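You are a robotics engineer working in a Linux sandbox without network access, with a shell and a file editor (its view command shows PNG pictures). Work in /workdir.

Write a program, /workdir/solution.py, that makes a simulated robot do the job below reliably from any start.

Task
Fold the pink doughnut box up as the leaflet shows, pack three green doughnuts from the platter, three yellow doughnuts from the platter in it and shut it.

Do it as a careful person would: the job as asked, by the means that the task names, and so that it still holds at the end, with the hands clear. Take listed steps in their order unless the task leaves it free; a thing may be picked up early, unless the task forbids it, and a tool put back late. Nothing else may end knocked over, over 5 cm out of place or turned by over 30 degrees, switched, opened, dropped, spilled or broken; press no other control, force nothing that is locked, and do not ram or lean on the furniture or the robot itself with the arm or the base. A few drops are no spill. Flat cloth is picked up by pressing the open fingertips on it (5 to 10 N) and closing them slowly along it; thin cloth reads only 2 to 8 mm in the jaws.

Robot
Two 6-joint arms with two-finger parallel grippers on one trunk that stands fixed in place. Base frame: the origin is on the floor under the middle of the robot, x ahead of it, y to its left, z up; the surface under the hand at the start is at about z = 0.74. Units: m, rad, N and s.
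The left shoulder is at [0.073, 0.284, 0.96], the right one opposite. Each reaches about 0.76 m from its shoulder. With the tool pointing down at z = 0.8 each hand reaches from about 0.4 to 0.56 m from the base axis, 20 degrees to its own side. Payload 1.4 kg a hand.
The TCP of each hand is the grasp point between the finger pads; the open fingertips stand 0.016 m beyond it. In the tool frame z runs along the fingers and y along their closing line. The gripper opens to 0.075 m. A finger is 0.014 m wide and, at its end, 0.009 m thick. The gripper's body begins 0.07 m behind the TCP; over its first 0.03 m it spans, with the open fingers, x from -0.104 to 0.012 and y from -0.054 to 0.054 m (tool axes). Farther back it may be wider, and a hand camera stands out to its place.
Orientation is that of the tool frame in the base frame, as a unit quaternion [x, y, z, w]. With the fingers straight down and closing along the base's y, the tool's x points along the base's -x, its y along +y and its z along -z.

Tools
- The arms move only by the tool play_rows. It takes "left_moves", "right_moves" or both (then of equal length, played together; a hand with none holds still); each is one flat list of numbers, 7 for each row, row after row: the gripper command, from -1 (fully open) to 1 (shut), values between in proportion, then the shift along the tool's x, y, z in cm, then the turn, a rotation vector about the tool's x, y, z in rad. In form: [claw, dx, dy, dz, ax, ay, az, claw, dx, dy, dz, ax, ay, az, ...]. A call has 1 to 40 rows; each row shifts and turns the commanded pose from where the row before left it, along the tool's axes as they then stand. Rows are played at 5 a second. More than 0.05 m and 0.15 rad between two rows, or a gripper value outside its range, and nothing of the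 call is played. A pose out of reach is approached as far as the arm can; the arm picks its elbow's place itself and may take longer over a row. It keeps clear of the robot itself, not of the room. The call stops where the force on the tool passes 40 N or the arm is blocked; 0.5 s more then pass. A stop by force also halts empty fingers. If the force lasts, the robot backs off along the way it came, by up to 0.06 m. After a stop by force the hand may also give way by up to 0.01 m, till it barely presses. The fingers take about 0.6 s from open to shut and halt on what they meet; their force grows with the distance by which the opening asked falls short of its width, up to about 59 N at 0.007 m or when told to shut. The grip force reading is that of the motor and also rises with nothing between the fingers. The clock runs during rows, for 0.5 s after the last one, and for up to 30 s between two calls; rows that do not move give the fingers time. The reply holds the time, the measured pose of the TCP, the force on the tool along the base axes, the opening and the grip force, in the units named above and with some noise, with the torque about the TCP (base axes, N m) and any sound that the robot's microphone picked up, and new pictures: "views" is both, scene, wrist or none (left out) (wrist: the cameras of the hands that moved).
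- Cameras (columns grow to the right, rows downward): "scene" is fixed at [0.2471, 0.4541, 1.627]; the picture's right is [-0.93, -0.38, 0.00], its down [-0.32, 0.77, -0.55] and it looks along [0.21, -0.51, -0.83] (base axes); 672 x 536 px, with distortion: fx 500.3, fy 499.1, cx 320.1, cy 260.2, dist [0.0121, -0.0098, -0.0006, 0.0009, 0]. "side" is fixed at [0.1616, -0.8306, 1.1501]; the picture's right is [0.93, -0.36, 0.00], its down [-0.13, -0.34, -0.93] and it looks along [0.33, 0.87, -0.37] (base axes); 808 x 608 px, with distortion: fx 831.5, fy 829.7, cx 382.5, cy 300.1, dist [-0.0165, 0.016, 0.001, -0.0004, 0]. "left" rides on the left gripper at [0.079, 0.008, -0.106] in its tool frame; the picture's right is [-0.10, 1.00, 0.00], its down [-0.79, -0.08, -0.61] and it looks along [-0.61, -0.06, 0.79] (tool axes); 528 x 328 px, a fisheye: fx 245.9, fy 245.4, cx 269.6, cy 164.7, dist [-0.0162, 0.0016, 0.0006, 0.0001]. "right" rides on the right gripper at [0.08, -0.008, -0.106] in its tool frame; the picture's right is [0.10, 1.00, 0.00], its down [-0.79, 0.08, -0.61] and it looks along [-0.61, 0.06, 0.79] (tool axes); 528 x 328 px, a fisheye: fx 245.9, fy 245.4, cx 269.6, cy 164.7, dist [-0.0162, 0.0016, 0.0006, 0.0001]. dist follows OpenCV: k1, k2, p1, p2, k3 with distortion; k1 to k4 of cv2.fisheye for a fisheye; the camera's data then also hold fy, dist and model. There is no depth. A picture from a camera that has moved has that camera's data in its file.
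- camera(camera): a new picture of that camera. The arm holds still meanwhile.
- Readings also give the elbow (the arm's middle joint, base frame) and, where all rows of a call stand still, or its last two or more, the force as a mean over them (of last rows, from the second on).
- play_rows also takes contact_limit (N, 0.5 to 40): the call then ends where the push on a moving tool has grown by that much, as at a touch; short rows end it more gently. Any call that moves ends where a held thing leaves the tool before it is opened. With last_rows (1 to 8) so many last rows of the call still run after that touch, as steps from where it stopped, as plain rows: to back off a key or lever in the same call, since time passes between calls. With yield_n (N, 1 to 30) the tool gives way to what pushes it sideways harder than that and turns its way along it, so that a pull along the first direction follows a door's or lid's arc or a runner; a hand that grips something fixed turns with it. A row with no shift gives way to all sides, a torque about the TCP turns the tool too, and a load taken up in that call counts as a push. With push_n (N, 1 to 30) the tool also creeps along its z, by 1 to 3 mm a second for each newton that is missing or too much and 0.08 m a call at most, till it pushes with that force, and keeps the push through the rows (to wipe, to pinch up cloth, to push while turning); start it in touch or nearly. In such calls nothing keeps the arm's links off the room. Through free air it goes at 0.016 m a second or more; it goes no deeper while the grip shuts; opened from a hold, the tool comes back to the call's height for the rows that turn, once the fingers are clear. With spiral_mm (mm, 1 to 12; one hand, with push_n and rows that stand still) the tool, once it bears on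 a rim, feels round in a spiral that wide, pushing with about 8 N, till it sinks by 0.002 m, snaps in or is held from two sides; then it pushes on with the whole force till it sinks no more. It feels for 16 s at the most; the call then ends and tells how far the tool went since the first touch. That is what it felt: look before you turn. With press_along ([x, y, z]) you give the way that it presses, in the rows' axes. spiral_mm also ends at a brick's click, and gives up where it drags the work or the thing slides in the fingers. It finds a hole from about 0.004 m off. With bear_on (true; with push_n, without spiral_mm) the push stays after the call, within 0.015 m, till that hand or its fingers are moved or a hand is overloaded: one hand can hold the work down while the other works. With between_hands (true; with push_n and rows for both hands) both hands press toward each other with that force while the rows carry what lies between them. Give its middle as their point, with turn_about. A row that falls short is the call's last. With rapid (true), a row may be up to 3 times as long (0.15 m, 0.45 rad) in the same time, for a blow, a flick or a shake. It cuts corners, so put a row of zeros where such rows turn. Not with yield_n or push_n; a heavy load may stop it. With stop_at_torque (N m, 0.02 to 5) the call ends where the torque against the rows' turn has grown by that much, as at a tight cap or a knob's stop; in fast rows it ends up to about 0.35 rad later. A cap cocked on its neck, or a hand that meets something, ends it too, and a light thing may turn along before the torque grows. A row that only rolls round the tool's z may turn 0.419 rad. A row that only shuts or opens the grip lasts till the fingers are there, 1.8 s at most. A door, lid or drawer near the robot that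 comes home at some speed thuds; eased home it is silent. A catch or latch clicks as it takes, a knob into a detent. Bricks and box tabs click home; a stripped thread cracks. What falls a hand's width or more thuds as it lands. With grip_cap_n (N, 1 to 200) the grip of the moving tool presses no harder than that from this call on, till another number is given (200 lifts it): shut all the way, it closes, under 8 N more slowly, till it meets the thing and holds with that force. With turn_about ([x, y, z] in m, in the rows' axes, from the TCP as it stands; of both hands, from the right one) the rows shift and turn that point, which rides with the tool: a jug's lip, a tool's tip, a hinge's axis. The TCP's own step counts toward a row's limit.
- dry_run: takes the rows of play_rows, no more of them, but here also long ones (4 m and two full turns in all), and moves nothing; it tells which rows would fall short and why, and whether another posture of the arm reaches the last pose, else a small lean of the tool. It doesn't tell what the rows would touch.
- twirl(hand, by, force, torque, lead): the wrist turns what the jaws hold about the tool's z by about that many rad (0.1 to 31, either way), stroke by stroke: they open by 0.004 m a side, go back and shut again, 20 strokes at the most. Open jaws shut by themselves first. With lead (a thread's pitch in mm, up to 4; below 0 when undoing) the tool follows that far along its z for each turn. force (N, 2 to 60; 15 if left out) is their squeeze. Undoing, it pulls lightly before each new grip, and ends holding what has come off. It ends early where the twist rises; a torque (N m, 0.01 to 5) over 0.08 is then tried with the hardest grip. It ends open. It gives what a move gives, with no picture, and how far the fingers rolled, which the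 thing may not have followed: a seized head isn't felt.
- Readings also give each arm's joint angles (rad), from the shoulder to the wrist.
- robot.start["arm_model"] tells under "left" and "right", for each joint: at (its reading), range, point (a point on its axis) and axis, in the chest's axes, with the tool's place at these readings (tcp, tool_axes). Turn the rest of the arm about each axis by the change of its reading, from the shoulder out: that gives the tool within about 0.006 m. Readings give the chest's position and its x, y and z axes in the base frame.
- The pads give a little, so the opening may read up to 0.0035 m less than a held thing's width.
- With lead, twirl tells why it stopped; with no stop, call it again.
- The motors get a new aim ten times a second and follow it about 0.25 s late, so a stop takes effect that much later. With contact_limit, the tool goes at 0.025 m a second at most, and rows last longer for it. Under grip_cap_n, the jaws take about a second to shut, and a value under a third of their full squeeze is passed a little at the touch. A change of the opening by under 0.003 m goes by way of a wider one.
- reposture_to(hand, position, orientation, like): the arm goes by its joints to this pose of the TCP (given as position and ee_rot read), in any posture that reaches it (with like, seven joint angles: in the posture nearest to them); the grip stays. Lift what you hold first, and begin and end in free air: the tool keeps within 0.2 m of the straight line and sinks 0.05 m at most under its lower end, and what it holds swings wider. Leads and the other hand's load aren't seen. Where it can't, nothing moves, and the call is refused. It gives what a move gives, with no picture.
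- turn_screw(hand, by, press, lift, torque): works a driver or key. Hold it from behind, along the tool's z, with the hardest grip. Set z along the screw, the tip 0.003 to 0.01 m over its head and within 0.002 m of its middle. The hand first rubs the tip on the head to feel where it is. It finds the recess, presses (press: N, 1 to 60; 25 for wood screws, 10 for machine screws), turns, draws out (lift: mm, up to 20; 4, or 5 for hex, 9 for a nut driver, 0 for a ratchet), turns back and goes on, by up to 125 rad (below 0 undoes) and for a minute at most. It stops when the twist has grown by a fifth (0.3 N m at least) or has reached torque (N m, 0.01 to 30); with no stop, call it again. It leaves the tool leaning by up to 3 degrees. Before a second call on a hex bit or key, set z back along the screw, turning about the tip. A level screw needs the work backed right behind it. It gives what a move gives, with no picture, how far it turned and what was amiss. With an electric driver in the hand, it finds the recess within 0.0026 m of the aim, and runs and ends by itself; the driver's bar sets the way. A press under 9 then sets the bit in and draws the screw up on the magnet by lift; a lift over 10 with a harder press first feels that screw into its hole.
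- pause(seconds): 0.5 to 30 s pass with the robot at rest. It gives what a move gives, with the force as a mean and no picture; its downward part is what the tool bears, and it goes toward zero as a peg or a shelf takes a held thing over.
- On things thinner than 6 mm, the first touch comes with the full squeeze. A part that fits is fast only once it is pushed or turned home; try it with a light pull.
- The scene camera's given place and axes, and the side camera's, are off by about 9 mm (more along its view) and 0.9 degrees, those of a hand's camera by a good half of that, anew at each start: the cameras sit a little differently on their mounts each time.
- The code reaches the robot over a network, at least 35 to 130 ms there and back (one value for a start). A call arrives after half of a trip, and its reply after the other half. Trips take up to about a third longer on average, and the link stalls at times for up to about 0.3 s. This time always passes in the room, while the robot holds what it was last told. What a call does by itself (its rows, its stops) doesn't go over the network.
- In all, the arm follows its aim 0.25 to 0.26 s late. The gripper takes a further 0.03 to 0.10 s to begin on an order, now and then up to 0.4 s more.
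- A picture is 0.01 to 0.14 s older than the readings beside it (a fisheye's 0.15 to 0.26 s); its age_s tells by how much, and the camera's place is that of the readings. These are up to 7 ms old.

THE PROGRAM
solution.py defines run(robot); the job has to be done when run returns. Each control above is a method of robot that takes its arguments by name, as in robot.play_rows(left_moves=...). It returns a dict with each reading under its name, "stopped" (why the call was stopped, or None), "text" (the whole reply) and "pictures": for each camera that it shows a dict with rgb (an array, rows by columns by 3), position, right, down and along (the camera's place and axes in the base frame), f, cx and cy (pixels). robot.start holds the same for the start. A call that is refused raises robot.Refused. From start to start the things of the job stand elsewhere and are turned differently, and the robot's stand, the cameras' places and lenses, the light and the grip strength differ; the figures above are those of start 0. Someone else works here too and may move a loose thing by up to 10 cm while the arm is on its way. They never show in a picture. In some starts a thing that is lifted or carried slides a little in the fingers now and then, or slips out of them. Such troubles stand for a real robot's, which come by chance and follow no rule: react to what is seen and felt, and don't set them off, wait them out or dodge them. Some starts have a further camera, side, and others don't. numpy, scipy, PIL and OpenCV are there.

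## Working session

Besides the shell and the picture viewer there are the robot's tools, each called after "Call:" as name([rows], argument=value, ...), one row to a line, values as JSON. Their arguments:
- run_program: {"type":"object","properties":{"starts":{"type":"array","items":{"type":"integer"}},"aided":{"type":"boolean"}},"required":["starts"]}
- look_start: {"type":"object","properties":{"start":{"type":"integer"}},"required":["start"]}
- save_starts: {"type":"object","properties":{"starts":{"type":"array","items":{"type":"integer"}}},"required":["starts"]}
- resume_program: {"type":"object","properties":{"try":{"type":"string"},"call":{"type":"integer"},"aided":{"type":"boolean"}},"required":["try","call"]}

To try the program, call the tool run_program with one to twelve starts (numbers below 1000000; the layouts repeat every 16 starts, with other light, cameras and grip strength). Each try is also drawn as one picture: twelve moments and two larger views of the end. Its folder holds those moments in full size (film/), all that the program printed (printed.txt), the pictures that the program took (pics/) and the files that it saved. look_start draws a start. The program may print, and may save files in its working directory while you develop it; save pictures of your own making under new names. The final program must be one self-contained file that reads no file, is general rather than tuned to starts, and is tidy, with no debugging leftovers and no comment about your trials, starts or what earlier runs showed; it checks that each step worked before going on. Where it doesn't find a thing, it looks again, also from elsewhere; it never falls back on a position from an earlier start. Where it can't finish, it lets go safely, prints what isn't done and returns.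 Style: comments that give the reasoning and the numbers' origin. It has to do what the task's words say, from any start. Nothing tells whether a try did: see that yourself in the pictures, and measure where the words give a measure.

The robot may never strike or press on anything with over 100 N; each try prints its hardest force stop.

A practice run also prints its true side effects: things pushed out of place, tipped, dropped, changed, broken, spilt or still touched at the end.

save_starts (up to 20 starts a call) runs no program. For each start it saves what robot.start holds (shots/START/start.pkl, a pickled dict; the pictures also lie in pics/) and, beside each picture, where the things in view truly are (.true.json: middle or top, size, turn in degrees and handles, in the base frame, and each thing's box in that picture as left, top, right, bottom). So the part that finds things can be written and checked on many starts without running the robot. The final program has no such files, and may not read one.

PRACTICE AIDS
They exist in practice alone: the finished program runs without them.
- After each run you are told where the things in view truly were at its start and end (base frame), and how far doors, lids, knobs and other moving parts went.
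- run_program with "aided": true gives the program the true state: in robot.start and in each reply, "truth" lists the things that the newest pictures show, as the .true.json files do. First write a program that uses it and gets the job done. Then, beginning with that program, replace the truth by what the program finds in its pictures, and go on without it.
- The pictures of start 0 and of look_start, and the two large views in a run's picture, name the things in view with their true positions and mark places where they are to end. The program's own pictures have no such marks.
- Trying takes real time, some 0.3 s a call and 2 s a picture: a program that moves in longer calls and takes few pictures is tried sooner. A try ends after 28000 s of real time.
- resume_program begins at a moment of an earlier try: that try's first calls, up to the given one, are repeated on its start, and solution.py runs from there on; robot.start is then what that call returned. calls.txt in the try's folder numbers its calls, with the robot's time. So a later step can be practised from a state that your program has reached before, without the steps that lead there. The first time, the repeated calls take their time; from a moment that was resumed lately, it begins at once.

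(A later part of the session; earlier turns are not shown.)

Call:
run_program(starts=[1033,1035,1038,1039,1040,1041,1043,1045,1047,1048,1050,1053])

```text
start 1033: the program ran to its end; ended at 1193 s after 325 calls; force stops 1, the hardest at 40 N; side effects: none; picture: runs/104_start1033/film.png
truly, at the start (base frame, m): pink doughnut box middle [0.399, 0.183, 0.741], turned 3.0 degrees; green doughnut middle [0.341, -0.255, 0.755], turned -73.0 degrees; pink doughnut box inside top [0.399, 0.184, 0.743], turned 3.0 degrees; green doughnut middle [0.288, -0.158, 0.755], turned 74.0 degrees; green doughnut middle [0.437, -0.201, 0.755], turned -2.0 degrees; yellow doughnut middle [0.266, -0.233, 0.755], turned 145.0 degrees; yellow doughnut middle [0.416, -0.276, 0.755], turned 69.0 degrees; yellow doughnut middle [0.363, -0.18, 0.755], turned -144.0 degrees; platter middle [0.352, -0.217, 0.746], turned -106.0 degrees; pink doughnut box left front ear middle [0.27, 0.069, 0.741], turned to -0.0 degrees (shut 90.0, open 0.0); pink doughnut box front wall middle [0.404, 0.076, 0.741], turned to -0.0 degrees (shut 90.0, open 0.0); pink doughnut box wall top middle [0.405, 0.049, 0.741], turned to -0.0 degrees (shut 90.0, open 0.0); pink doughnut box inner wall middle [0.406, 0.021, 0.741], turned to -0.0 degrees (shut 90.0, open 0.0); pink doughnut box left side middle [0.265, 0.176, 0.741], turned to 0.0 degrees (shut 90.0, open 0.0); pink doughnut box left back ear middle [0.26, 0.282, 0.741], turned to 0.0 degrees (shut 90.0, open 0.0); pink doughnut box right front ear middle [0.537, 0.081, 0.741], turned to -0.0 degrees (shut 90.0, open 0.0)
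truly, at the end (base frame, m): pink doughnut box middle [0.346, 0.063, 0.741], turned -2.0 degrees; green doughnut middle [0.409, 0.094, 0.754], turned 88.0 degrees; pink doughnut box inside top [0.346, 0.065, 0.743], turned -2.0 degrees; green doughnut middle [0.28, 0.1, 0.754], turned -136.0 degrees; green doughnut middle [0.407, 0.035, 0.754], turned 87.0 degrees; yellow doughnut middle [0.277, 0.033, 0.754], turned 7.0 degrees; yellow doughnut middle [0.349, 0.097, 0.754], turned 132.0 degrees; yellow doughnut middle [0.344, 0.039, 0.754], turned -23.0 degrees; platter middle [0.354, -0.217, 0.746], turned -106.0 degrees; purple t-shirt middle [0.375, -0.523, 0.77]; washing basket middle [0.37, -0.515, 0.762], turned -90.0 degrees; pink doughnut box wall top middle [0.344, -0.015, 0.791], turned to 83.1 degrees (shut 90.0, open 0.0); pink doughnut box left front ear middle [0.264, -0.013, 0.766], turned to 89.6 degrees (shut 90.0, open 0.0); pink doughnut box front wall middle [0.344, -0.018, 0.766], turned to 89.5 degrees (shut 90.0, open 0.0); pink doughnut box inner wall middle [0.344, -0.011, 0.767], turned to 96.0 degrees (shut 90.0, open 0.0); pink doughnut box lid flap middle [0.344, -0.008, 0.765], turned to 88.1 degrees (shut 90.0, open 0.0)
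truly, parts that move: pink doughnut box left front ear turns from 90 (shut) to 0 (open) degrees: -0 at the start, -31.2 to 143.6 on the way, 89.6 at the end; pink doughnut box front wall turns from 90 (shut) to 0 (open) degrees: -0 at the start, -0.1 to 90.7 on the way, 89.5 at the end; pink doughnut box wall top turns from 90 (shut) to 0 (open) degrees: -0 at the start, -0 to 97.3 on the way, 83.1 at the end; pink doughnut box inner wall turns from 90 (shut) to 0 (open) degrees: -0 at the start, -0 to 108.1 on the way, 96 at the end; pink doughnut box left side turns from 90 (shut) to 0 (open) degrees: 0 at the start, 0 to 148.9 on the way, 89.1 at the end; pink doughnut box left back ear turns from 90 (shut) to 0 (open) degrees: 0 at the start, -31.7 to 145 on the way, 84.9 at the end; pink doughnut box right front ear turns from 90 (shut) to 0 (open) degrees: -0 at the start, -43.5 to 137.7 on the way, 89.6 at the end; pink doughnut box left lid wing turns from 90 (shut) to 0 (open) degrees: 0 at the start, 0 to 145.9 on the way, 87.8 at the end
The box is folded, holds three green and three yellow doughnuts, and is shut.

start 1035: the program ran to its end; ended at 1192 s after 319 calls; force stops 0; side effects: none; picture: runs/104_start1035/film.png
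truly, at the start (base frame, m): pink doughnut box middle [0.334, 0.189, 0.741], turned 0.0 degrees; green doughnut middle [0.349, -0.064, 0.755], turned 123.0 degrees; pink doughnut box inside top [0.334, 0.191, 0.743], turned 0.0 degrees; green doughnut middle [0.426, -0.143, 0.755], turned -90.0 degrees; green doughnut middle [0.27, -0.142, 0.755], turned -166.0 degrees; yellow doughnut middle [0.271, -0.064, 0.755], turned -95.0 degrees; yellow doughnut middle [0.348, -0.142, 0.755], turned 52.0 degrees; yellow doughnut middle [0.427, -0.065, 0.755], turned -19.0 degrees; platter middle [0.348, -0.103, 0.746], turned 90.0 degrees; pink doughnut box front wall middle [0.334, 0.083, 0.741], turned to -0.0 degrees (shut 90.0, open 0.0); pink doughnut box wall top middle [0.334, 0.055, 0.741], turned to -0.0 degrees (shut 90.0, open 0.0); pink doughnut box left side middle [0.201, 0.189, 0.741], turned to 0.0 degrees (shut 90.0, open 0.0); pink doughnut box left front ear middle [0.2, 0.082, 0.741], turned to -0.0 degrees (shut 90.0, open 0.0); pink doughnut box inner wall middle [0.334, 0.027, 0.741], turned to -0.0 degrees (shut 90.0, open 0.0); pink doughnut box back wall middle [0.334, 0.295, 0.741], turned to -0.0 degrees (shut 90.0, open 0.0); pink doughnut box right side middle [0.468, 0.189, 0.741], turned to 0.0 degrees (shut 90.0, open 0.0)
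truly, at the end (base frame, m): pink doughnut box middle [0.359, 0.087, 0.741], turned 1.0 degrees; green doughnut middle [0.418, 0.121, 0.754], turned -15.0 degrees; pink doughnut box inside top [0.359, 0.089, 0.743], turned 1.0 degrees; green doughnut middle [0.287, 0.122, 0.754], turned 137.0 degrees; green doughnut middle [0.419, 0.062, 0.754], turned 11.0 degrees; yellow doughnut middle [0.293, 0.056, 0.754], turned 71.0 degrees; yellow doughnut middle [0.357, 0.119, 0.754], turned -71.0 degrees; yellow doughnut middle [0.359, 0.059, 0.754], turned -1.0 degrees; purple t-shirt middle [0.325, -0.473, 0.77]; washing basket middle [0.32, -0.465, 0.762], turned -90.0 degrees; platter middle [0.345, -0.106, 0.746], turned 90.0 degrees; pink doughnut box left back ear middle [0.276, 0.163, 0.766], turned to 89.4 degrees (shut 90.0, open 0.0); pink doughnut box back wall middle [0.357, 0.17, 0.766], turned to 87.3 degrees (shut 90.0, open 0.0); pink doughnut box wall top middle [0.361, 0.008, 0.791], turned to 80.6 degrees (shut 90.0, open 0.0); pink doughnut box right back ear middle [0.439, 0.167, 0.766], turned to 89.4 degrees (shut 90.0, open 0.0); pink doughnut box front wall middle [0.362, 0.005, 0.766], turned to 89.5 degrees (shut 90.0, open 0.0)
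truly, parts that move: pink doughnut box front wall turns from 90 (shut) to 0 (open) degrees: -0 at the start, -0 to 90.9 on the way, 89.5 at the end; pink doughnut box wall top turns from 90 (shut) to 0 (open) degrees: -0 at the start, -0 to 98.2 on the way, 80.6 at the end; pink doughnut box left side turns from 90 (shut) to 0 (open) degrees: 0 at the start, 0 to 149.3 on the way, 89 at the end; pink doughnut box left front ear turns from 90 (shut) to 0 (open) degrees: -0 at the start, -33.1 to 143.5 on the way, 89.6 at the end; pink doughnut box inner wall turns from 90 (shut) to 0 (open) degrees: -0 at the start, -0 to 108 on the way, 98.5 at the end; pink doughnut box back wall turns from 90 (shut) to 0 (open) degrees: -0 at the start, -1.7 to 90.5 on the way, 87.3 at the end; pink doughnut box right side turns from 90 (shut) to 0 (open) degrees: 0 at the start, 0 to 151.9 on the way, 89.6 at the end; pink doughnut box left back ear turns from 90 (shut) to 0 (open) degrees: 0 at the start, -33.6 to 144.1 on the way, 89.4 at the end
The box is folded, holds three green and three yellow doughnuts, and is shut.

start 1038: the program ran to its end; ended at 1115 s after 298 calls; force stops 0; side effects: none; picture: runs/104_start1038/film.png
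truly, at the start (base frame, m): pink doughnut box middle [0.449, 0.243, 0.741], turned -5.0 degrees; green doughnut middle [0.445, -0.131, 0.755], turned -69.0 degrees; pink doughnut box inside top [0.449, 0.245, 0.743], turned -5.0 degrees; green doughnut middle [0.385, -0.039, 0.755], turned 78.0 degrees; green doughnut middle [0.537, -0.07, 0.755], turned 2.0 degrees; yellow doughnut middle [0.522, -0.147, 0.755], turned 73.0 degrees; yellow doughnut middle [0.369, -0.115, 0.755], turned 149.0 degrees; yellow doughnut middle [0.461, -0.055, 0.755], turned -140.0 degrees; pink doughnut box left front ear middle [0.307, 0.148, 0.741], turned to -0.0 degrees (shut 90.0, open 0.0); pink doughnut box left side middle [0.316, 0.255, 0.741], turned to 0.0 degrees (shut 90.0, open 0.0); pink doughnut box front wall middle [0.44, 0.138, 0.741], turned to -0.0 degrees (shut 90.0, open 0.0); pink doughnut box wall top middle [0.437, 0.11, 0.741], turned to -0.0 degrees (shut 90.0, open 0.0); pink doughnut box inner wall middle [0.435, 0.083, 0.741], turned to -0.0 degrees (shut 90.0, open 0.0); pink doughnut box left back ear middle [0.326, 0.361, 0.741], turned to 0.0 degrees (shut 90.0, open 0.0); purple t-shirt middle [0.425, -0.473, 0.77]; pink doughnut box back wall middle [0.459, 0.349, 0.741], turned to -0.0 degrees (shut 90.0, open 0.0)
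truly, at the end (base frame, m): pink doughnut box middle [0.36, 0.115, 0.741], turned 1.0 degrees; green doughnut middle [0.423, 0.156, 0.754], turned -3.0 degrees; pink doughnut box inside top [0.36, 0.117, 0.743], turned 1.0 degrees; green doughnut middle [0.29, 0.152, 0.754], turned 139.0 degrees; green doughnut middle [0.427, 0.091, 0.754], turned 166.0 degrees; yellow doughnut middle [0.293, 0.084, 0.754], turned 12.0 degrees; yellow doughnut middle [0.36, 0.151, 0.754], turned 174.0 degrees; yellow doughnut middle [0.359, 0.088, 0.754], turned 178.0 degrees; purple t-shirt middle [0.425, -0.473, 0.77]; washing basket middle [0.42, -0.465, 0.762], turned -90.0 degrees; pink doughnut box left back ear middle [0.277, 0.192, 0.766], turned to 90.8 degrees (shut 90.0, open 0.0); pink doughnut box back wall middle [0.359, 0.197, 0.766], turned to 89.9 degrees (shut 90.0, open 0.0); platter middle [0.455, -0.093, 0.746], turned -102.0 degrees; pink doughnut box right back ear middle [0.441, 0.195, 0.766], turned to 89.6 degrees (shut 90.0, open 0.0); pink doughnut box left front ear middle [0.281, 0.036, 0.766], turned to 89.6 degrees (shut 90.0, open 0.0); pink doughnut box wall top middle [0.361, 0.037, 0.791], turned to 84.1 degrees (shut 90.0, open 0.0)
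truly, parts that move: pink doughnut box left front ear turns from 90 (shut) to 0 (open) degrees: -0 at the start, -31.6 to 142.4 on the way, 89.6 at the end; pink doughnut box left side turns from 90 (shut) to 0 (open) degrees: 0 at the start, 0 to 149 on the way, 89.4 at the end; pink doughnut box front wall turns from 90 (shut) to 0 (open) degrees: -0 at the start, -0 to 91 on the way, 89.4 at the end; pink doughnut box wall top turns from 90 (shut) to 0 (open) degrees: -0 at the start, -0 to 97.9 on the way, 84.1 at the end; pink doughnut box inner wall turns from 90 (shut) to 0 (open) degrees: -0 at the start, -0 to 105.4 on the way, 95.1 at the end; pink doughnut box left back ear turns from 90 (shut) to 0 (open) degrees: 0 at the start, -32.1 to 144.7 on the way, 90.8 at the end; pink doughnut box back wall turns from 90 (shut) to 0 (open) degrees: -0 at the start, -1.6 to 90.5 on the way, 89.9 at the end; pink doughnut box left lid wing turns from 90 (shut) to 0 (open) degrees: 0 at the start, 0 to 147.4 on the way, 87.6 at the end
The box is folded, holds three green and three yellow doughnuts, and is shut.

start 1039: the program ran to its end; ended at 1174 s after 316 calls; force stops 0; side effects: none; picture: runs/104_start1039/film.png
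truly, at the start (base frame, m): pink doughnut box middle [0.499, 0.125, 0.741], turned -4.0 degrees; green doughnut middle [0.407, -0.294, 0.755], turned 163.0 degrees; pink doughnut box inside top [0.5, 0.127, 0.743], turned -4.0 degrees; green doughnut middle [0.452, -0.144, 0.755], turned 88.0 degrees; green doughnut middle [0.504, -0.241, 0.755], turned 16.0 degrees; yellow doughnut middle [0.482, -0.316, 0.755], turned -125.0 degrees; yellow doughnut middle [0.43, -0.219, 0.755], turned -55.0 degrees; yellow doughnut middle [0.527, -0.166, 0.755], turned 158.0 degrees; pink doughnut box left front ear middle [0.359, 0.027, 0.741], turned to -0.0 degrees (shut 90.0, open 0.0); pink doughnut box left side middle [0.366, 0.135, 0.741], turned to 0.0 degrees (shut 90.0, open 0.0); platter middle [0.467, -0.23, 0.746], turned -17.0 degrees; pink doughnut box left back ear middle [0.374, 0.24, 0.741], turned to 0.0 degrees (shut 90.0, open 0.0); pink doughnut box front wall middle [0.492, 0.019, 0.741], turned to -0.0 degrees (shut 90.0, open 0.0); pink doughnut box wall top middle [0.49, -0.009, 0.741], turned to -0.0 degrees (shut 90.0, open 0.0); pink doughnut box inner wall middle [0.488, -0.036, 0.741], turned to -0.0 degrees (shut 90.0, open 0.0); pink doughnut box back wall middle [0.507, 0.231, 0.741], turned to -0.0 degrees (shut 90.0, open 0.0)
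truly, at the end (base frame, m): pink doughnut box middle [0.405, 0.058, 0.741], turned -3.0 degrees; green doughnut middle [0.465, 0.092, 0.754], turned 40.0 degrees; pink doughnut box inside top [0.405, 0.059, 0.743], turned -3.0 degrees; green doughnut middle [0.338, 0.098, 0.754], turned 117.0 degrees; green doughnut middle [0.47, 0.024, 0.754], turned 102.0 degrees; yellow doughnut middle [0.337, 0.032, 0.754], turned -95.0 degrees; yellow doughnut middle [0.403, 0.09, 0.754], turned 115.0 degrees; yellow doughnut middle [0.401, 0.02, 0.754], turned -101.0 degrees; platter middle [0.468, -0.229, 0.746], turned -16.0 degrees; purple t-shirt middle [0.475, -0.573, 0.77]; washing basket middle [0.47, -0.565, 0.762], turned -90.0 degrees; pink doughnut box wall top middle [0.4, -0.021, 0.791], turned to 79.6 degrees (shut 90.0, open 0.0); pink doughnut box left back ear middle [0.328, 0.141, 0.766], turned to 89.4 degrees (shut 90.0, open 0.0); pink doughnut box front wall middle [0.4, -0.024, 0.766], turned to 89.5 degrees (shut 90.0, open 0.0); pink doughnut box inner wall middle [0.4, -0.017, 0.768], turned to 99.4 degrees (shut 90.0, open 0.0); pink doughnut box lid flap middle [0.401, -0.013, 0.772], turned to 87.7 degrees (shut 90.0, open 0.0)
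truly, parts that move: pink doughnut box left front ear turns from 90 (shut) to 0 (open) degrees: -0 at the start, -31 to 142.6 on the way, 89.6 at the end; pink doughnut box left side turns from 90 (shut) to 0 (open) degrees: 0 at the start, 0 to 148.8 on the way, 88.9 at the end; pink doughnut box left back ear turns from 90 (shut) to 0 (open) degrees: 0 at the start, -31.5 to 144.8 on the way, 89.4 at the end; pink doughnut box front wall turns from 90 (shut) to 0 (open) degrees: -0 at the start, -0 to 90.9 on the way, 89.5 at the end; pink doughnut box wall top turns from 90 (shut) to 0 (open) degrees: -0 at the start, -0 to 98.6 on the way, 79.6 at the end; pink doughnut box inner wall turns from 90 (shut) to 0 (open) degrees: -0 at the start, -0 to 110.5 on the way, 99.4 at the end; pink doughnut box back wall turns from 90 (shut) to 0 (open) degrees: -0 at the start, -1.7 to 90.5 on the way, 90.5 at the end; pink doughnut box left lid wing turns from 90 (shut) to 0 (open) degrees: 0 at the start, 0 to 147.3 on the way, 87.8 at the end
The box is folded, holds three green and three yellow doughnuts, and is shut.

start 1040: the program ran to its end; ended at 1247 s after 328 calls; force stops 1, the hardest at 40 N; side effects: none; picture: runs/104_start1040/film.png
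truly, at the start (base frame, m): pink doughnut box middle [0.498, 0.026, 0.741], turned -1.0 degrees; green doughnut middle [0.426, -0.251, 0.755], turned 73.0 degrees; pink doughnut box inside top [0.498, 0.028, 0.743], turned -1.0 degrees; green doughnut middle [0.479, -0.348, 0.755], turned -74.0 degrees; green doughnut middle [0.576, -0.296, 0.755], turned -3.0 degrees; yellow doughnut middle [0.553, -0.371, 0.755], turned 68.0 degrees; yellow doughnut middle [0.501, -0.274, 0.755], turned -145.0 degrees; yellow doughnut middle [0.404, -0.326, 0.755], turned 144.0 degrees; pink doughnut box left front ear middle [0.363, -0.08, 0.741], turned to -0.0 degrees (shut 90.0, open 0.0); pink doughnut box left side middle [0.364, 0.027, 0.741], turned to 0.0 degrees (shut 90.0, open 0.0); pink doughnut box left back ear middle [0.365, 0.133, 0.741], turned to 0.0 degrees (shut 90.0, open 0.0); platter middle [0.49, -0.311, 0.746], turned -107.0 degrees; pink doughnut box front wall middle [0.497, -0.08, 0.741], turned to -0.0 degrees (shut 90.0, open 0.0); pink doughnut box wall top middle [0.496, -0.108, 0.741], turned to -0.0 degrees (shut 90.0, open 0.0); pink doughnut box inner wall middle [0.496, -0.136, 0.741], turned to -0.0 degrees (shut 90.0, open 0.0); pink doughnut box back wall middle [0.499, 0.132, 0.741], turned to -0.0 degrees (shut 90.0, open 0.0)
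truly, at the end (base frame, m): pink doughnut box middle [0.413, 0.069, 0.741], turned -1.0 degrees; green doughnut middle [0.47, 0.107, 0.754], turned 2.0 degrees; pink doughnut box inside top [0.413, 0.07, 0.743], turned -1.0 degrees; green doughnut middle [0.345, 0.1, 0.754], turned -151.0 degrees; green doughnut middle [0.479, 0.041, 0.754], turned 14.0 degrees; yellow doughnut middle [0.349, 0.035, 0.754], turned -5.0 degrees; yellow doughnut middle [0.41, 0.101, 0.754], turned -57.0 degrees; yellow doughnut middle [0.403, 0.04, 0.754], turned -96.0 degrees; platter middle [0.49, -0.31, 0.746], turned -107.0 degrees; pink doughnut box left front ear middle [0.332, -0.009, 0.766], turned to 89.6 degrees (shut 90.0, open 0.0); pink doughnut box wall top middle [0.412, -0.01, 0.791], turned to 80.4 degrees (shut 90.0, open 0.0); purple t-shirt middle [0.475, -0.623, 0.77]; pink doughnut box front wall middle [0.412, -0.013, 0.766], turned to 89.5 degrees (shut 90.0, open 0.0); pink doughnut box left back ear middle [0.332, 0.148, 0.766], turned to 89.6 degrees (shut 90.0, open 0.0); washing basket middle [0.47, -0.615, 0.762], turned -90.0 degrees; pink doughnut box inner wall middle [0.412, -0.006, 0.768], turned to 98.6 degrees (shut 90.0, open 0.0)
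truly, parts that move: pink doughnut box left front ear turns from 90 (shut) to 0 (open) degrees: -0 at the start, -34.5 to 144.6 on the way, 89.6 at the end; pink doughnut box left side turns from 90 (shut) to 0 (open) degrees: 0 at the start, 0 to 149.6 on the way, 89.3 at the end; pink doughnut box left back ear turns from 90 (shut) to 0 (open) degrees: 0 at the start, -34.9 to 145.4 on the way, 89.6 at the end; pink doughnut box front wall turns from 90 (shut) to 0 (open) degrees: -0 at the start, -0 to 91.2 on the way, 89.5 at the end; pink doughnut box wall top turns from 90 (shut) to 0 (open) degrees: -0 at the start, -0 to 98 on the way, 80.4 at the end; pink doughnut box inner wall turns from 90 (shut) to 0 (open) degrees: -0 at the start, -0 to 109.5 on the way, 98.6 at the end; pink doughnut box back wall turns from 90 (shut) to 0 (open) degrees: -0 at the start, -1.5 to 90.5 on the way, 90.5 at the end; pink doughnut box left lid wing turns from 90 (shut) to 0 (open) degrees: 0 at the start, 0 to 147.6 on the way, 87.8 at the end
The box is folded, holds three green and three yellow doughnuts, and is shut.

start 1041: the program ran to its end; ended at 1324 s after 381 calls; force stops 3, the hardest at 40 N; side effects: none; picture: runs/104_start1041/film.png
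truly, at the start (base frame, m): pink doughnut box middle [0.381, 0.263, 0.741], turned -7.0 degrees; green doughnut middle [0.352, -0.08, 0.755], turned -164.0 degrees; pink doughnut box inside top [0.382, 0.264, 0.743], turned -7.0 degrees; green doughnut middle [0.428, 0.001, 0.755], turned 125.0 degrees; green doughnut middle [0.508, -0.074, 0.755], turned -88.0 degrees; yellow doughnut middle [0.35, -0.002, 0.755], turned -93.0 degrees; yellow doughnut middle [0.506, 0.004, 0.755], turned -17.0 degrees; yellow doughnut middle [0.43, -0.077, 0.755], turned 54.0 degrees; purple t-shirt middle [0.375, -0.423, 0.77]; washing basket middle [0.37, -0.415, 0.762], turned -90.0 degrees; pink doughnut box front wall middle [0.368, 0.157, 0.741], turned to -0.0 degrees (shut 90.0, open 0.0); pink doughnut box wall top middle [0.364, 0.13, 0.741], turned to -0.0 degrees (shut 90.0, open 0.0); pink doughnut box left side middle [0.249, 0.28, 0.741], turned to 0.0 degrees (shut 90.0, open 0.0); pink doughnut box left front ear middle [0.235, 0.173, 0.741], turned to -0.0 degrees (shut 90.0, open 0.0); pink doughnut box inner wall middle [0.36, 0.103, 0.741], turned to -0.0 degrees (shut 90.0, open 0.0); pink doughnut box back wall middle [0.395, 0.368, 0.741], turned to -0.0 degrees (shut 90.0, open 0.0)
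truly, at the end (base frame, m): pink doughnut box middle [0.344, 0.146, 0.741], turned 3.0 degrees; green doughnut middle [0.412, 0.182, 0.754], turned -101.0 degrees; pink doughnut box inside top [0.344, 0.148, 0.743], turned 3.0 degrees; green doughnut middle [0.285, 0.179, 0.754], turned 128.0 degrees; green doughnut middle [0.416, 0.124, 0.754], turned -168.0 degrees; yellow doughnut middle [0.275, 0.115, 0.754], turned 9.0 degrees; yellow doughnut middle [0.35, 0.178, 0.754], turned -168.0 degrees; yellow doughnut middle [0.343, 0.118, 0.754], turned 58.0 degrees; purple t-shirt middle [0.375, -0.423, 0.77]; washing basket middle [0.37, -0.415, 0.762], turned -90.0 degrees; pink doughnut box left back ear middle [0.259, 0.221, 0.766], turned to 89.5 degrees (shut 90.0, open 0.0); pink doughnut box back wall middle [0.341, 0.228, 0.766], turned to 89.4 degrees (shut 90.0, open 0.0); pink doughnut box right back ear middle [0.422, 0.229, 0.766], turned to 89.5 degrees (shut 90.0, open 0.0); pink doughnut box lid middle [0.344, 0.152, 0.788], turned to 92.3 degrees (shut 90.0, open 0.0); pink doughnut box left lid wing middle [0.239, 0.144, 0.769], turned to 87.8 degrees (shut 90.0, open 0.0); pink doughnut box left side middle [0.235, 0.141, 0.766], turned to 89.5 degrees (shut 90.0, open 0.0)
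truly, parts that move: pink doughnut box front wall turns from 90 (shut) to 0 (open) degrees: -0 at the start, -0 to 91.4 on the way, 89.5 at the end; pink doughnut box wall top turns from 90 (shut) to 0 (open) degrees: -0 at the start, -0 to 97.5 on the way, 79.4 at the end; pink doughnut box left side turns from 90 (shut) to 0 (open) degrees: 0 at the start, 0 to 148.7 on the way, 89.5 at the end; pink doughnut box left front ear turns from 90 (shut) to 0 (open) degrees: -0 at the start, -30.5 to 135.3 on the way, 89.6 at the end; pink doughnut box inner wall turns from 90 (shut) to 0 (open) degrees: -0 at the start, -0 to 109.2 on the way, 99.7 at the end; pink doughnut box back wall turns from 90 (shut) to 0 (open) degrees: -0 at the start, -1.5 to 90.5 on the way, 89.4 at the end; pink doughnut box left back ear turns from 90 (shut) to 0 (open) degrees: 0 at the start, -31 to 144.2 on the way, 89.5 at the end; pink doughnut box left lid wing turns from 90 (shut) to 0 (open) degrees: 0 at the start, 0 to 146 on the way, 87.8 at the end
The box is folded, holds three green and three yellow doughnuts, and is shut.

start 1043: the program ran to its end; ended at 1165 s after 316 calls; force stops 0; side effects: none; picture: runs/104_start1043/film.png
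truly, at the start (base frame, m): pink doughnut box middle [0.355, 0.124, 0.741], turned -8.0 degrees; green doughnut middle [0.46, -0.286, 0.755], turned -77.0 degrees; pink doughnut box inside top [0.356, 0.126, 0.743], turned -8.0 degrees; green doughnut middle [0.464, -0.13, 0.755], turned -1.0 degrees; green doughnut middle [0.384, -0.206, 0.755], turned -148.0 degrees; yellow doughnut middle [0.462, -0.208, 0.755], turned 141.0 degrees; yellow doughnut middle [0.382, -0.284, 0.755], turned -6.0 degrees; yellow doughnut middle [0.386, -0.128, 0.755], turned 70.0 degrees; platter middle [0.423, -0.207, 0.746], turned 179.0 degrees; pink doughnut box left front ear middle [0.209, 0.035, 0.741], turned to -0.0 degrees (shut 90.0, open 0.0); pink doughnut box front wall middle [0.341, 0.018, 0.741], turned to -0.0 degrees (shut 90.0, open 0.0); pink doughnut box left side middle [0.223, 0.141, 0.741], turned to 0.0 degrees (shut 90.0, open 0.0); pink doughnut box wall top middle [0.338, -0.009, 0.741], turned to -0.0 degrees (shut 90.0, open 0.0); pink doughnut box inner wall middle [0.334, -0.036, 0.741], turned to -0.0 degrees (shut 90.0, open 0.0); pink doughnut box left back ear middle [0.237, 0.246, 0.741], turned to 0.0 degrees (shut 90.0, open 0.0); pink doughnut box back wall middle [0.369, 0.229, 0.741], turned to -0.0 degrees (shut 90.0, open 0.0)
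truly, at the end (base frame, m): pink doughnut box middle [0.346, 0.07, 0.741], turned 3.0 degrees; green doughnut middle [0.405, 0.109, 0.754], turned 74.0 degrees; pink doughnut box inside top [0.346, 0.072, 0.743], turned 3.0 degrees; green doughnut middle [0.276, 0.105, 0.754], turned -140.0 degrees; green doughnut middle [0.409, 0.046, 0.754], turned 136.0 degrees; yellow doughnut middle [0.286, 0.035, 0.754], turned -174.0 degrees; yellow doughnut middle [0.342, 0.105, 0.754], turned 116.0 degrees; yellow doughnut middle [0.348, 0.044, 0.754], turned -6.0 degrees; platter middle [0.424, -0.207, 0.746], turned 179.0 degrees; purple t-shirt middle [0.325, -0.573, 0.77]; washing basket middle [0.32, -0.565, 0.762], turned -90.0 degrees; pink doughnut box wall top middle [0.351, -0.008, 0.791], turned to 83.7 degrees (shut 90.0, open 0.0); pink doughnut box left front ear middle [0.271, -0.012, 0.766], turned to 89.6 degrees (shut 90.0, open 0.0); pink doughnut box front wall middle [0.351, -0.011, 0.766], turned to 89.4 degrees (shut 90.0, open 0.0); pink doughnut box inner wall middle [0.351, -0.004, 0.767], turned to 95.4 degrees (shut 90.0, open 0.0); pink doughnut box lid flap middle [0.35, 0.0, 0.773], turned to 87.7 degrees (shut 90.0, open 0.0)
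truly, parts that move: pink doughnut box left front ear turns from 90 (shut) to 0 (open) degrees: -0 at the start, -31.2 to 142.9 on the way, 89.6 at the end; pink doughnut box front wall turns from 90 (shut) to 0 (open) degrees: -0 at the start, -0.1 to 90.9 on the way, 89.4 at the end; pink doughnut box left side turns from 90 (shut) to 0 (open) degrees: 0 at the start, 0 to 148.9 on the way, 89.3 at the end; pink doughnut box wall top turns from 90 (shut) to 0 (open) degrees: -0 at the start, -0 to 97.5 on the way, 83.7 at the end; pink doughnut box inner wall turns from 90 (shut) to 0 (open) degrees: -0 at the start, -0 to 107 on the way, 95.4 at the end; pink doughnut box left back ear turns from 90 (shut) to 0 (open) degrees: 0 at the start, -31.7 to 144.9 on the way, 85 at the end; pink doughnut box back wall turns from 90 (shut) to 0 (open) degrees: -0 at the start, -1.5 to 90.5 on the way, 90.5 at the end; pink doughnut box left lid wing turns from 90 (shut) to 0 (open) degrees: 0 at the start, 0 to 146.9 on the way, 87.8 at the end
The box is folded, holds three green and three yellow doughnuts, and is shut.

start 1045: the program ran to its end; ended at 1230 s after 348 calls; force stops 0; side effects: none; picture: runs/104_start1045/film.png
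truly, at the start (base frame, m): pink doughnut box middle [0.394, 0.25, 0.741], turned -16.0 degrees; green doughnut middle [0.322, -0.103, 0.755], turned -179.0 degrees; pink doughnut box inside top [0.395, 0.252, 0.743], turned -16.0 degrees; green doughnut middle [0.429, -0.077, 0.755], turned -32.0 degrees; green doughnut middle [0.347, -0.21, 0.755], turned -108.0 degrees; yellow doughnut middle [0.388, -0.143, 0.755], turned 110.0 degrees; yellow doughnut middle [0.281, -0.169, 0.755], turned -37.0 degrees; yellow doughnut middle [0.363, -0.036, 0.755], turned 39.0 degrees; platter middle [0.355, -0.123, 0.746], turned 148.0 degrees; pink doughnut box wall top middle [0.357, 0.121, 0.741], turned to -0.0 degrees (shut 90.0, open 0.0); pink doughnut box inner wall middle [0.349, 0.095, 0.741], turned to -0.0 degrees (shut 90.0, open 0.0); pink doughnut box front wall middle [0.365, 0.148, 0.741], turned to -0.0 degrees (shut 90.0, open 0.0); pink doughnut box left front ear middle [0.236, 0.184, 0.741], turned to -0.0 degrees (shut 90.0, open 0.0); pink doughnut box left side middle [0.266, 0.287, 0.741], turned to 0.0 degrees (shut 90.0, open 0.0); pink doughnut box right front ear middle [0.493, 0.11, 0.741], turned to -0.0 degrees (shut 90.0, open 0.0); pink doughnut box right side middle [0.523, 0.213, 0.741], turned to 0.0 degrees (shut 90.0, open 0.0)
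truly, at the end (base frame, m): pink doughnut box middle [0.355, 0.124, 0.741], turned 0.0 degrees; green doughnut middle [0.416, 0.158, 0.754], turned -105.0 degrees; pink doughnut box inside top [0.355, 0.126, 0.743], turned 0.0 degrees; green doughnut middle [0.286, 0.16, 0.754], turned 152.0 degrees; green doughnut middle [0.42, 0.102, 0.754], turned -78.0 degrees; yellow doughnut middle [0.288, 0.089, 0.754], turned 144.0 degrees; yellow doughnut middle [0.352, 0.159, 0.754], turned 170.0 degrees; yellow doughnut middle [0.357, 0.099, 0.754], turned -6.0 degrees; purple t-shirt middle [0.375, -0.523, 0.77]; washing basket middle [0.37, -0.515, 0.762], turned -90.0 degrees; platter middle [0.353, -0.124, 0.746], turned 149.0 degrees; pink doughnut box left back ear middle [0.272, 0.202, 0.766], turned to 89.4 degrees (shut 90.0, open 0.0); pink doughnut box back wall middle [0.354, 0.207, 0.766], turned to 87.3 degrees (shut 90.0, open 0.0); pink doughnut box right back ear middle [0.436, 0.203, 0.766], turned to 89.4 degrees (shut 90.0, open 0.0); pink doughnut box lid middle [0.354, 0.132, 0.792], turned to 91.6 degrees (shut 90.0, open 0.0); pink doughnut box left lid wing middle [0.249, 0.128, 0.773], turned to 87.8 degrees (shut 90.0, open 0.0)
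truly, parts that move: pink doughnut box wall top turns from 90 (shut) to 0 (open) degrees: -0 at the start, -0 to 97.4 on the way, 80.3 at the end; pink doughnut box inner wall turns from 90 (shut) to 0 (open) degrees: -0 at the start, -0 to 109.3 on the way, 98.7 at the end; pink doughnut box front wall turns from 90 (shut) to 0 (open) degrees: -0 at the start, -0 to 90.6 on the way, 89.5 at the end; pink doughnut box left front ear turns from 90 (shut) to 0 (open) degrees: -0 at the start, -31.2 to 144.6 on the way, 89.6 at the end; pink doughnut box left side turns from 90 (shut) to 0 (open) degrees: 0 at the start, 0 to 148.9 on the way, 89.2 at the end; pink doughnut box right front ear turns from 90 (shut) to 0 (open) degrees: -0 at the start, -44 to 135.3 on the way, 89.6 at the end; pink doughnut box right side turns from 90 (shut) to 0 (open) degrees: 0 at the start, 0 to 152 on the way, 88.9 at the end; pink doughnut box left back ear turns from 90 (shut) to 0 (open) degrees: 0 at the start, -31.7 to 145.4 on the way, 89.4 at the end
The box is folded, holds three green and three yellow doughnuts, and is shut.

start 1047: the program ran to its end; ended at 1251 s after 345 calls; force stops 1, the hardest at 40 N; side effects: none; picture: runs/104_start1047/film.png
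truly, at the start (base frame, m): pink doughnut box middle [0.395, 0.204, 0.741], turned 2.0 degrees; green doughnut middle [0.479, -0.09, 0.755], turned 1.0 degrees; pink doughnut box inside top [0.395, 0.206, 0.743], turned 2.0 degrees; green doughnut middle [0.385, -0.148, 0.755], turned -70.0 degrees; green doughnut middle [0.327, -0.054, 0.755], turned 77.0 degrees; yellow doughnut middle [0.309, -0.13, 0.755], turned 148.0 degrees; yellow doughnut middle [0.461, -0.166, 0.755], turned 72.0 degrees; yellow doughnut middle [0.403, -0.072, 0.755], turned -141.0 degrees; pink doughnut box left front ear middle [0.265, 0.093, 0.741], turned to -0.0 degrees (shut 90.0, open 0.0); pink doughnut box left side middle [0.262, 0.2, 0.741], turned to 0.0 degrees (shut 90.0, open 0.0); platter middle [0.394, -0.11, 0.746], turned -103.0 degrees; pink doughnut box front wall middle [0.398, 0.098, 0.741], turned to -0.0 degrees (shut 90.0, open 0.0); pink doughnut box wall top middle [0.399, 0.07, 0.741], turned to -0.0 degrees (shut 90.0, open 0.0); pink doughnut box inner wall middle [0.4, 0.042, 0.741], turned to -0.0 degrees (shut 90.0, open 0.0); pink doughnut box left back ear middle [0.259, 0.306, 0.741], turned to 0.0 degrees (shut 90.0, open 0.0); pink doughnut box back wall middle [0.393, 0.31, 0.741], turned to -0.0 degrees (shut 90.0, open 0.0)
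truly, at the end (base frame, m): pink doughnut box middle [0.355, 0.103, 0.741], turned -2.0 degrees; green doughnut middle [0.416, 0.131, 0.754], turned -87.0 degrees; pink doughnut box inside top [0.355, 0.105, 0.743], turned -2.0 degrees; green doughnut middle [0.286, 0.139, 0.754], turned -38.0 degrees; green doughnut middle [0.411, 0.064, 0.754], turned -105.0 degrees; yellow doughnut middle [0.415, 0.07, 0.777], turned -16.0 degrees; yellow doughnut middle [0.357, 0.124, 0.754], turned 144.0 degrees; yellow doughnut middle [0.309, -0.13, 0.755], turned 148.0 degrees; pink doughnut box lid flap middle [0.363, 0.337, 0.884], turned to 74.4 degrees (shut 90.0, open 0.0); pink doughnut box left lid wing middle [0.256, 0.279, 0.836], turned to 86.4 degrees (shut 90.0, open 0.0); pink doughnut box lid middle [0.361, 0.284, 0.819], turned to -0.7 degrees (shut 90.0, open 0.0); purple t-shirt middle [0.375, -0.473, 0.77]; washing basket middle [0.37, -0.465, 0.762], turned -90.0 degrees; pink doughnut box right lid wing middle [0.466, 0.271, 0.836], turned to 88.1 degrees (shut 90.0, open 0.0); pink doughnut box back wall middle [0.359, 0.204, 0.757], turned to 38.3 degrees (shut 90.0, open 0.0); pink doughnut box left back ear middle [0.276, 0.187, 0.766], turned to 85.0 degrees (shut 90.0, open 0.0)
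truly, parts that move: pink doughnut box left front ear turns from 90 (shut) to 0 (open) degrees: -0 at the start, -28.6 to 136.7 on the way, 89.6 at the end; pink doughnut box left side turns from 90 (shut) to 0 (open) degrees: 0 at the start, 0 to 148.3 on the way, 89.2 at the end; pink doughnut box front wall turns from 90 (shut) to 0 (open) degrees: -0 at the start, -0 to 91.7 on the way, 89.5 at the end; pink doughnut box wall top turns from 90 (shut) to 0 (open) degrees: -0 at the start, -0 to 97.8 on the way, 81.6 at the end; pink doughnut box inner wall turns from 90 (shut) to 0 (open) degrees: -0 at the start, -0 to 103.5 on the way, 97.5 at the end; pink doughnut box left back ear turns from 90 (shut) to 0 (open) degrees: 0 at the start, -29.2 to 145.4 on the way, 85 at the end; pink doughnut box back wall turns from 90 (shut) to 0 (open) degrees: -0 at the start, -1.7 to 41.6 on the way, 38.3 at the end; pink doughnut box left lid wing turns from 90 (shut) to 0 (open) degrees: 0 at the start, 0 to 146.5 on the way, 86.4 at the end
Stopped: not all doughnuts were found. Not done: packing the doughnuts, shutting the lid.

start 1048: the program ran to its end; ended at 1197 s after 330 calls; force stops 3, the hardest at 40 N; side effects: none; picture: runs/104_start1048/film.png
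truly, at the start (base frame, m): pink doughnut box middle [0.456, 0.35, 0.741], turned 4.0 degrees; green doughnut middle [0.322, 0.01, 0.755], turned 119.0 degrees; pink doughnut box inside top [0.456, 0.351, 0.743], turned 4.0 degrees; green doughnut middle [0.362, -0.141, 0.755], turned -165.0 degrees; green doughnut middle [0.417, -0.046, 0.755], turned 48.0 degrees; yellow doughnut middle [0.437, -0.121, 0.755], turned -94.0 degrees; yellow doughnut middle [0.397, 0.03, 0.755], turned -170.0 degrees; yellow doughnut middle [0.342, -0.066, 0.755], turned -23.0 degrees; purple t-shirt middle [0.425, -0.423, 0.77]; washing basket middle [0.42, -0.415, 0.762], turned -90.0 degrees; pink doughnut box left front ear middle [0.329, 0.234, 0.741], turned to -0.0 degrees (shut 90.0, open 0.0); pink doughnut box left side middle [0.323, 0.341, 0.741], turned to 0.0 degrees (shut 90.0, open 0.0); pink doughnut box front wall middle [0.463, 0.243, 0.741], turned to -0.0 degrees (shut 90.0, open 0.0); pink doughnut box wall top middle [0.464, 0.216, 0.741], turned to -0.0 degrees (shut 90.0, open 0.0); pink doughnut box inner wall middle [0.466, 0.188, 0.741], turned to -0.0 degrees (shut 90.0, open 0.0); pink doughnut box left back ear middle [0.316, 0.447, 0.741], turned to 0.0 degrees (shut 90.0, open 0.0)
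truly, at the end (base frame, m): pink doughnut box middle [0.356, 0.192, 0.741], turned -1.0 degrees; green doughnut middle [0.415, 0.226, 0.754], turned 91.0 degrees; pink doughnut box inside top [0.356, 0.193, 0.743], turned -1.0 degrees; green doughnut middle [0.289, 0.226, 0.754], turned 149.0 degrees; green doughnut middle [0.416, 0.163, 0.754], turned -151.0 degrees; yellow doughnut middle [0.289, 0.158, 0.754], turned -79.0 degrees; yellow doughnut middle [0.359, 0.224, 0.754], turned -53.0 degrees; yellow doughnut middle [0.361, 0.168, 0.754], turned -110.0 degrees; purple t-shirt middle [0.425, -0.423, 0.77]; washing basket middle [0.42, -0.415, 0.762], turned -90.0 degrees; pink doughnut box left back ear middle [0.276, 0.272, 0.766], turned to 89.4 degrees (shut 90.0, open 0.0); pink doughnut box back wall middle [0.358, 0.274, 0.766], turned to 87.3 degrees (shut 90.0, open 0.0); pink doughnut box right back ear middle [0.44, 0.269, 0.766], turned to 89.4 degrees (shut 90.0, open 0.0); pink doughnut box lid middle [0.357, 0.199, 0.792], turned to 91.8 degrees (shut 90.0, open 0.0); pink doughnut box left lid wing middle [0.251, 0.197, 0.773], turned to 87.8 degrees (shut 90.0, open 0.0); pink doughnut box left side middle [0.247, 0.194, 0.766], turned to 89.5 degrees (shut 90.0, open 0.0)
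truly, parts that move: pink doughnut box left front ear turns from 90 (shut) to 0 (open) degrees: -0 at the start, -32.2 to 142.2 on the way, 89.6 at the end; pink doughnut box left side turns from 90 (shut) to 0 (open) degrees: 0 at the start, 0 to 149.1 on the way, 89.5 at the end; pink doughnut box front wall turns from 90 (shut) to 0 (open) degrees: -0 at the start, -0 to 91.2 on the way, 89.5 at the end; pink doughnut box wall top turns from 90 (shut) to 0 (open) degrees: -0 at the start, -0 to 97.2 on the way, 80.3 at the end; pink doughnut box inner wall turns from 90 (shut) to 0 (open) degrees: -0 at the start, -0 to 108.4 on the way, 98.7 at the end; pink doughnut box left back ear turns from 90 (shut) to 0 (open) degrees: 0 at the start, -32.7 to 144 on the way, 89.4 at the end; pink doughnut box right front ear turns from 90 (shut) to 0 (open) degrees: -0 at the start, -43.2 to 137.1 on the way, 89.6 at the end; pink doughnut box right side turns from 90 (shut) to 0 (open) degrees: 0 at the start, 0 to 151.7 on the way, 89.6 at the end
The box is folded, holds three green and three yellow doughnuts, and is shut.

start 1050: the program ran to its end; ended at 1207 s after 320 calls; force stops 0; side effects: none; picture: runs/104_start1050/film.png
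truly, at the start (base frame, m): pink doughnut box middle [0.44, 0.125, 0.741], turned 3.0 degrees; green doughnut middle [0.447, -0.273, 0.755], turned -73.0 degrees; pink doughnut box inside top [0.44, 0.127, 0.743], turned 3.0 degrees; green doughnut middle [0.393, -0.176, 0.755], turned 74.0 degrees; green doughnut middle [0.543, -0.218, 0.755], turned -2.0 degrees; yellow doughnut middle [0.372, -0.252, 0.755], turned 145.0 degrees; yellow doughnut middle [0.468, -0.197, 0.755], turned -144.0 degrees; yellow doughnut middle [0.522, -0.294, 0.755], turned 69.0 degrees; pink doughnut box left side middle [0.307, 0.118, 0.741], turned to 0.0 degrees (shut 90.0, open 0.0); pink doughnut box left front ear middle [0.313, 0.01, 0.741], turned to -0.0 degrees (shut 90.0, open 0.0); pink doughnut box left back ear middle [0.301, 0.223, 0.741], turned to 0.0 degrees (shut 90.0, open 0.0); pink doughnut box front wall middle [0.447, 0.019, 0.741], turned to -0.0 degrees (shut 90.0, open 0.0); pink doughnut box wall top middle [0.448, -0.009, 0.741], turned to -0.0 degrees (shut 90.0, open 0.0); pink doughnut box inner wall middle [0.45, -0.036, 0.741], turned to -0.0 degrees (shut 90.0, open 0.0); pink doughnut box back wall middle [0.434, 0.231, 0.741], turned to -0.0 degrees (shut 90.0, open 0.0); purple t-shirt middle [0.425, -0.573, 0.77]
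truly, at the end (base frame, m): pink doughnut box middle [0.355, 0.06, 0.741], turned -1.0 degrees; green doughnut middle [0.416, 0.092, 0.754], turned 90.0 degrees; pink doughnut box inside top [0.355, 0.061, 0.743], turned -1.0 degrees; green doughnut middle [0.287, 0.099, 0.754], turned 131.0 degrees; green doughnut middle [0.417, 0.03, 0.754], turned -15.0 degrees; yellow doughnut middle [0.286, 0.027, 0.754], turned 8.0 degrees; yellow doughnut middle [0.355, 0.089, 0.754], turned 125.0 degrees; yellow doughnut middle [0.358, 0.03, 0.754], turned 72.0 degrees; platter middle [0.459, -0.235, 0.746], turned -106.0 degrees; purple t-shirt middle [0.425, -0.573, 0.77]; washing basket middle [0.42, -0.565, 0.762], turned -90.0 degrees; pink doughnut box wall top middle [0.354, -0.019, 0.791], turned to 82.3 degrees (shut 90.0, open 0.0); pink doughnut box left front ear middle [0.274, -0.017, 0.766], turned to 89.6 degrees (shut 90.0, open 0.0); pink doughnut box front wall middle [0.353, -0.022, 0.766], turned to 89.5 degrees (shut 90.0, open 0.0); pink doughnut box inner wall middle [0.354, -0.015, 0.767], turned to 96.8 degrees (shut 90.0, open 0.0); pink doughnut box lid flap middle [0.354, -0.01, 0.773], turned to 87.7 degrees (shut 90.0, open 0.0)
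truly, parts that move: pink doughnut box left side turns from 90 (shut) to 0 (open) degrees: 0 at the start, 0 to 148.8 on the way, 89.1 at the end; pink doughnut box left front ear turns from 90 (shut) to 0 (open) degrees: -0 at the start, -31 to 144.4 on the way, 89.6 at the end; pink doughnut box left back ear turns from 90 (shut) to 0 (open) degrees: 0 at the start, -31.5 to 145.1 on the way, 84.9 at the end; pink doughnut box front wall turns from 90 (shut) to 0 (open) degrees: -0 at the start, -0 to 90.7 on the way, 89.5 at the end; pink doughnut box wall top turns from 90 (shut) to 0 (open) degrees: -0 at the start, -0 to 98.4 on the way, 82.3 at the end; pink doughnut box inner wall turns from 90 (shut) to 0 (open) degrees: -0 at the start, -0 to 109 on the way, 96.8 at the end; pink doughnut box back wall turns from 90 (shut) to 0 (open) degrees: -0 at the start, -1.6 to 90.5 on the way, 90.5 at the end; pink doughnut box left lid wing turns from 90 (shut) to 0 (open) degrees: 0 at the start, 0 to 147.3 on the way, 87.8 at the end
The box is folded, holds three green and three yellow doughnuts, and is shut.

start 1053: the program ran to its end; ended at 1134 s after 305 calls; force stops 1, the hardest at 40 N; side effects: none; picture: runs/104_start1053/film.png
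truly, at the start (base frame, m): pink doughnut box middle [0.398, 0.18, 0.741], turned 34.0 degrees; green doughnut middle [0.357, -0.176, 0.755], turned -53.0 degrees; pink doughnut box inside top [0.397, 0.182, 0.743], turned 34.0 degrees; green doughnut middle [0.274, -0.103, 0.755], turned 94.0 degrees; green doughnut middle [0.43, -0.093, 0.755], turned 18.0 degrees; yellow doughnut middle [0.352, -0.098, 0.755], turned -124.0 degrees; yellow doughnut middle [0.435, -0.171, 0.755], turned 89.0 degrees; yellow doughnut middle [0.279, -0.181, 0.755], turned 165.0 degrees; pink doughnut box left side middle [0.287, 0.106, 0.741], turned to 0.0 degrees (shut 90.0, open 0.0); pink doughnut box left front ear middle [0.347, 0.017, 0.741], turned to -0.0 degrees (shut 90.0, open 0.0); pink doughnut box left back ear middle [0.228, 0.194, 0.741], turned to 0.0 degrees (shut 90.0, open 0.0); pink doughnut box front wall middle [0.457, 0.092, 0.741], turned to -0.0 degrees (shut 90.0, open 0.0); pink doughnut box back wall middle [0.338, 0.269, 0.741], turned to -0.0 degrees (shut 90.0, open 0.0); pink doughnut box wall top middle [0.472, 0.069, 0.741], turned to -0.0 degrees (shut 90.0, open 0.0); pink doughnut box inner wall middle [0.488, 0.046, 0.741], turned to -0.0 degrees (shut 90.0, open 0.0); platter middle [0.355, -0.137, 0.746], turned -86.0 degrees
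truly, at the end (base frame, m): pink doughnut box middle [0.346, 0.063, 0.741], turned -1.0 degrees; green doughnut middle [0.404, 0.09, 0.754], turned -87.0 degrees; pink doughnut box inside top [0.346, 0.064, 0.743], turned -1.0 degrees; green doughnut middle [0.282, 0.099, 0.754], turned -130.0 degrees; green doughnut middle [0.413, 0.032, 0.754], turned -90.0 degrees; yellow doughnut middle [0.277, 0.032, 0.754], turned -1.0 degrees; yellow doughnut middle [0.342, 0.094, 0.754], turned -63.0 degrees; yellow doughnut middle [0.348, 0.026, 0.754], turned 59.0 degrees; purple t-shirt middle [0.375, -0.523, 0.77]; washing basket middle [0.37, -0.515, 0.762], turned -90.0 degrees; platter middle [0.354, -0.137, 0.746], turned -86.0 degrees; pink doughnut box wall top middle [0.344, -0.016, 0.791], turned to 82.5 degrees (shut 90.0, open 0.0); pink doughnut box left front ear middle [0.264, -0.014, 0.766], turned to 89.6 degrees (shut 90.0, open 0.0); pink doughnut box front wall middle [0.344, -0.019, 0.766], turned to 89.5 degrees (shut 90.0, open 0.0); pink doughnut box inner wall middle [0.344, -0.012, 0.767], turned to 96.5 degrees (shut 90.0, open 0.0); pink doughnut box lid flap middle [0.344, -0.008, 0.772], turned to 87.6 degrees (shut 90.0, open 0.0)
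truly, parts that move: pink doughnut box left side turns from 90 (shut) to 0 (open) degrees: 0 at the start, 0 to 149.2 on the way, 89 at the end; pink doughnut box left front ear turns from 90 (shut) to 0 (open) degrees: -0 at the start, -32.7 to 145.4 on the way, 89.6 at the end; pink doughnut box left back ear turns from 90 (shut) to 0 (open) degrees: 0 at the start, -33.2 to 145.4 on the way, 84.9 at the end; pink doughnut box front wall turns from 90 (shut) to 0 (open) degrees: -0 at the start, -0 to 90.7 on the way, 89.5 at the end; pink doughnut box back wall turns from 90 (shut) to 0 (open) degrees: -0 at the start, -1.6 to 90.5 on the way, 90.5 at the end; pink doughnut box wall top turns from 90 (shut) to 0 (open) degrees: -0 at the start, -0 to 97.6 on the way, 82.5 at the end; pink doughnut box inner wall turns from 90 (shut) to 0 (open) degrees: -0 at the start, -0 to 107.7 on the way, 96.5 at the end; pink doughnut box lid turns from 90 (shut) to 0 (open) degrees: -0 at the start, -0.2 to 92 on the way, 91.9 at the end
The box is folded, holds three green and three yellow doughnuts, and is shut.
```

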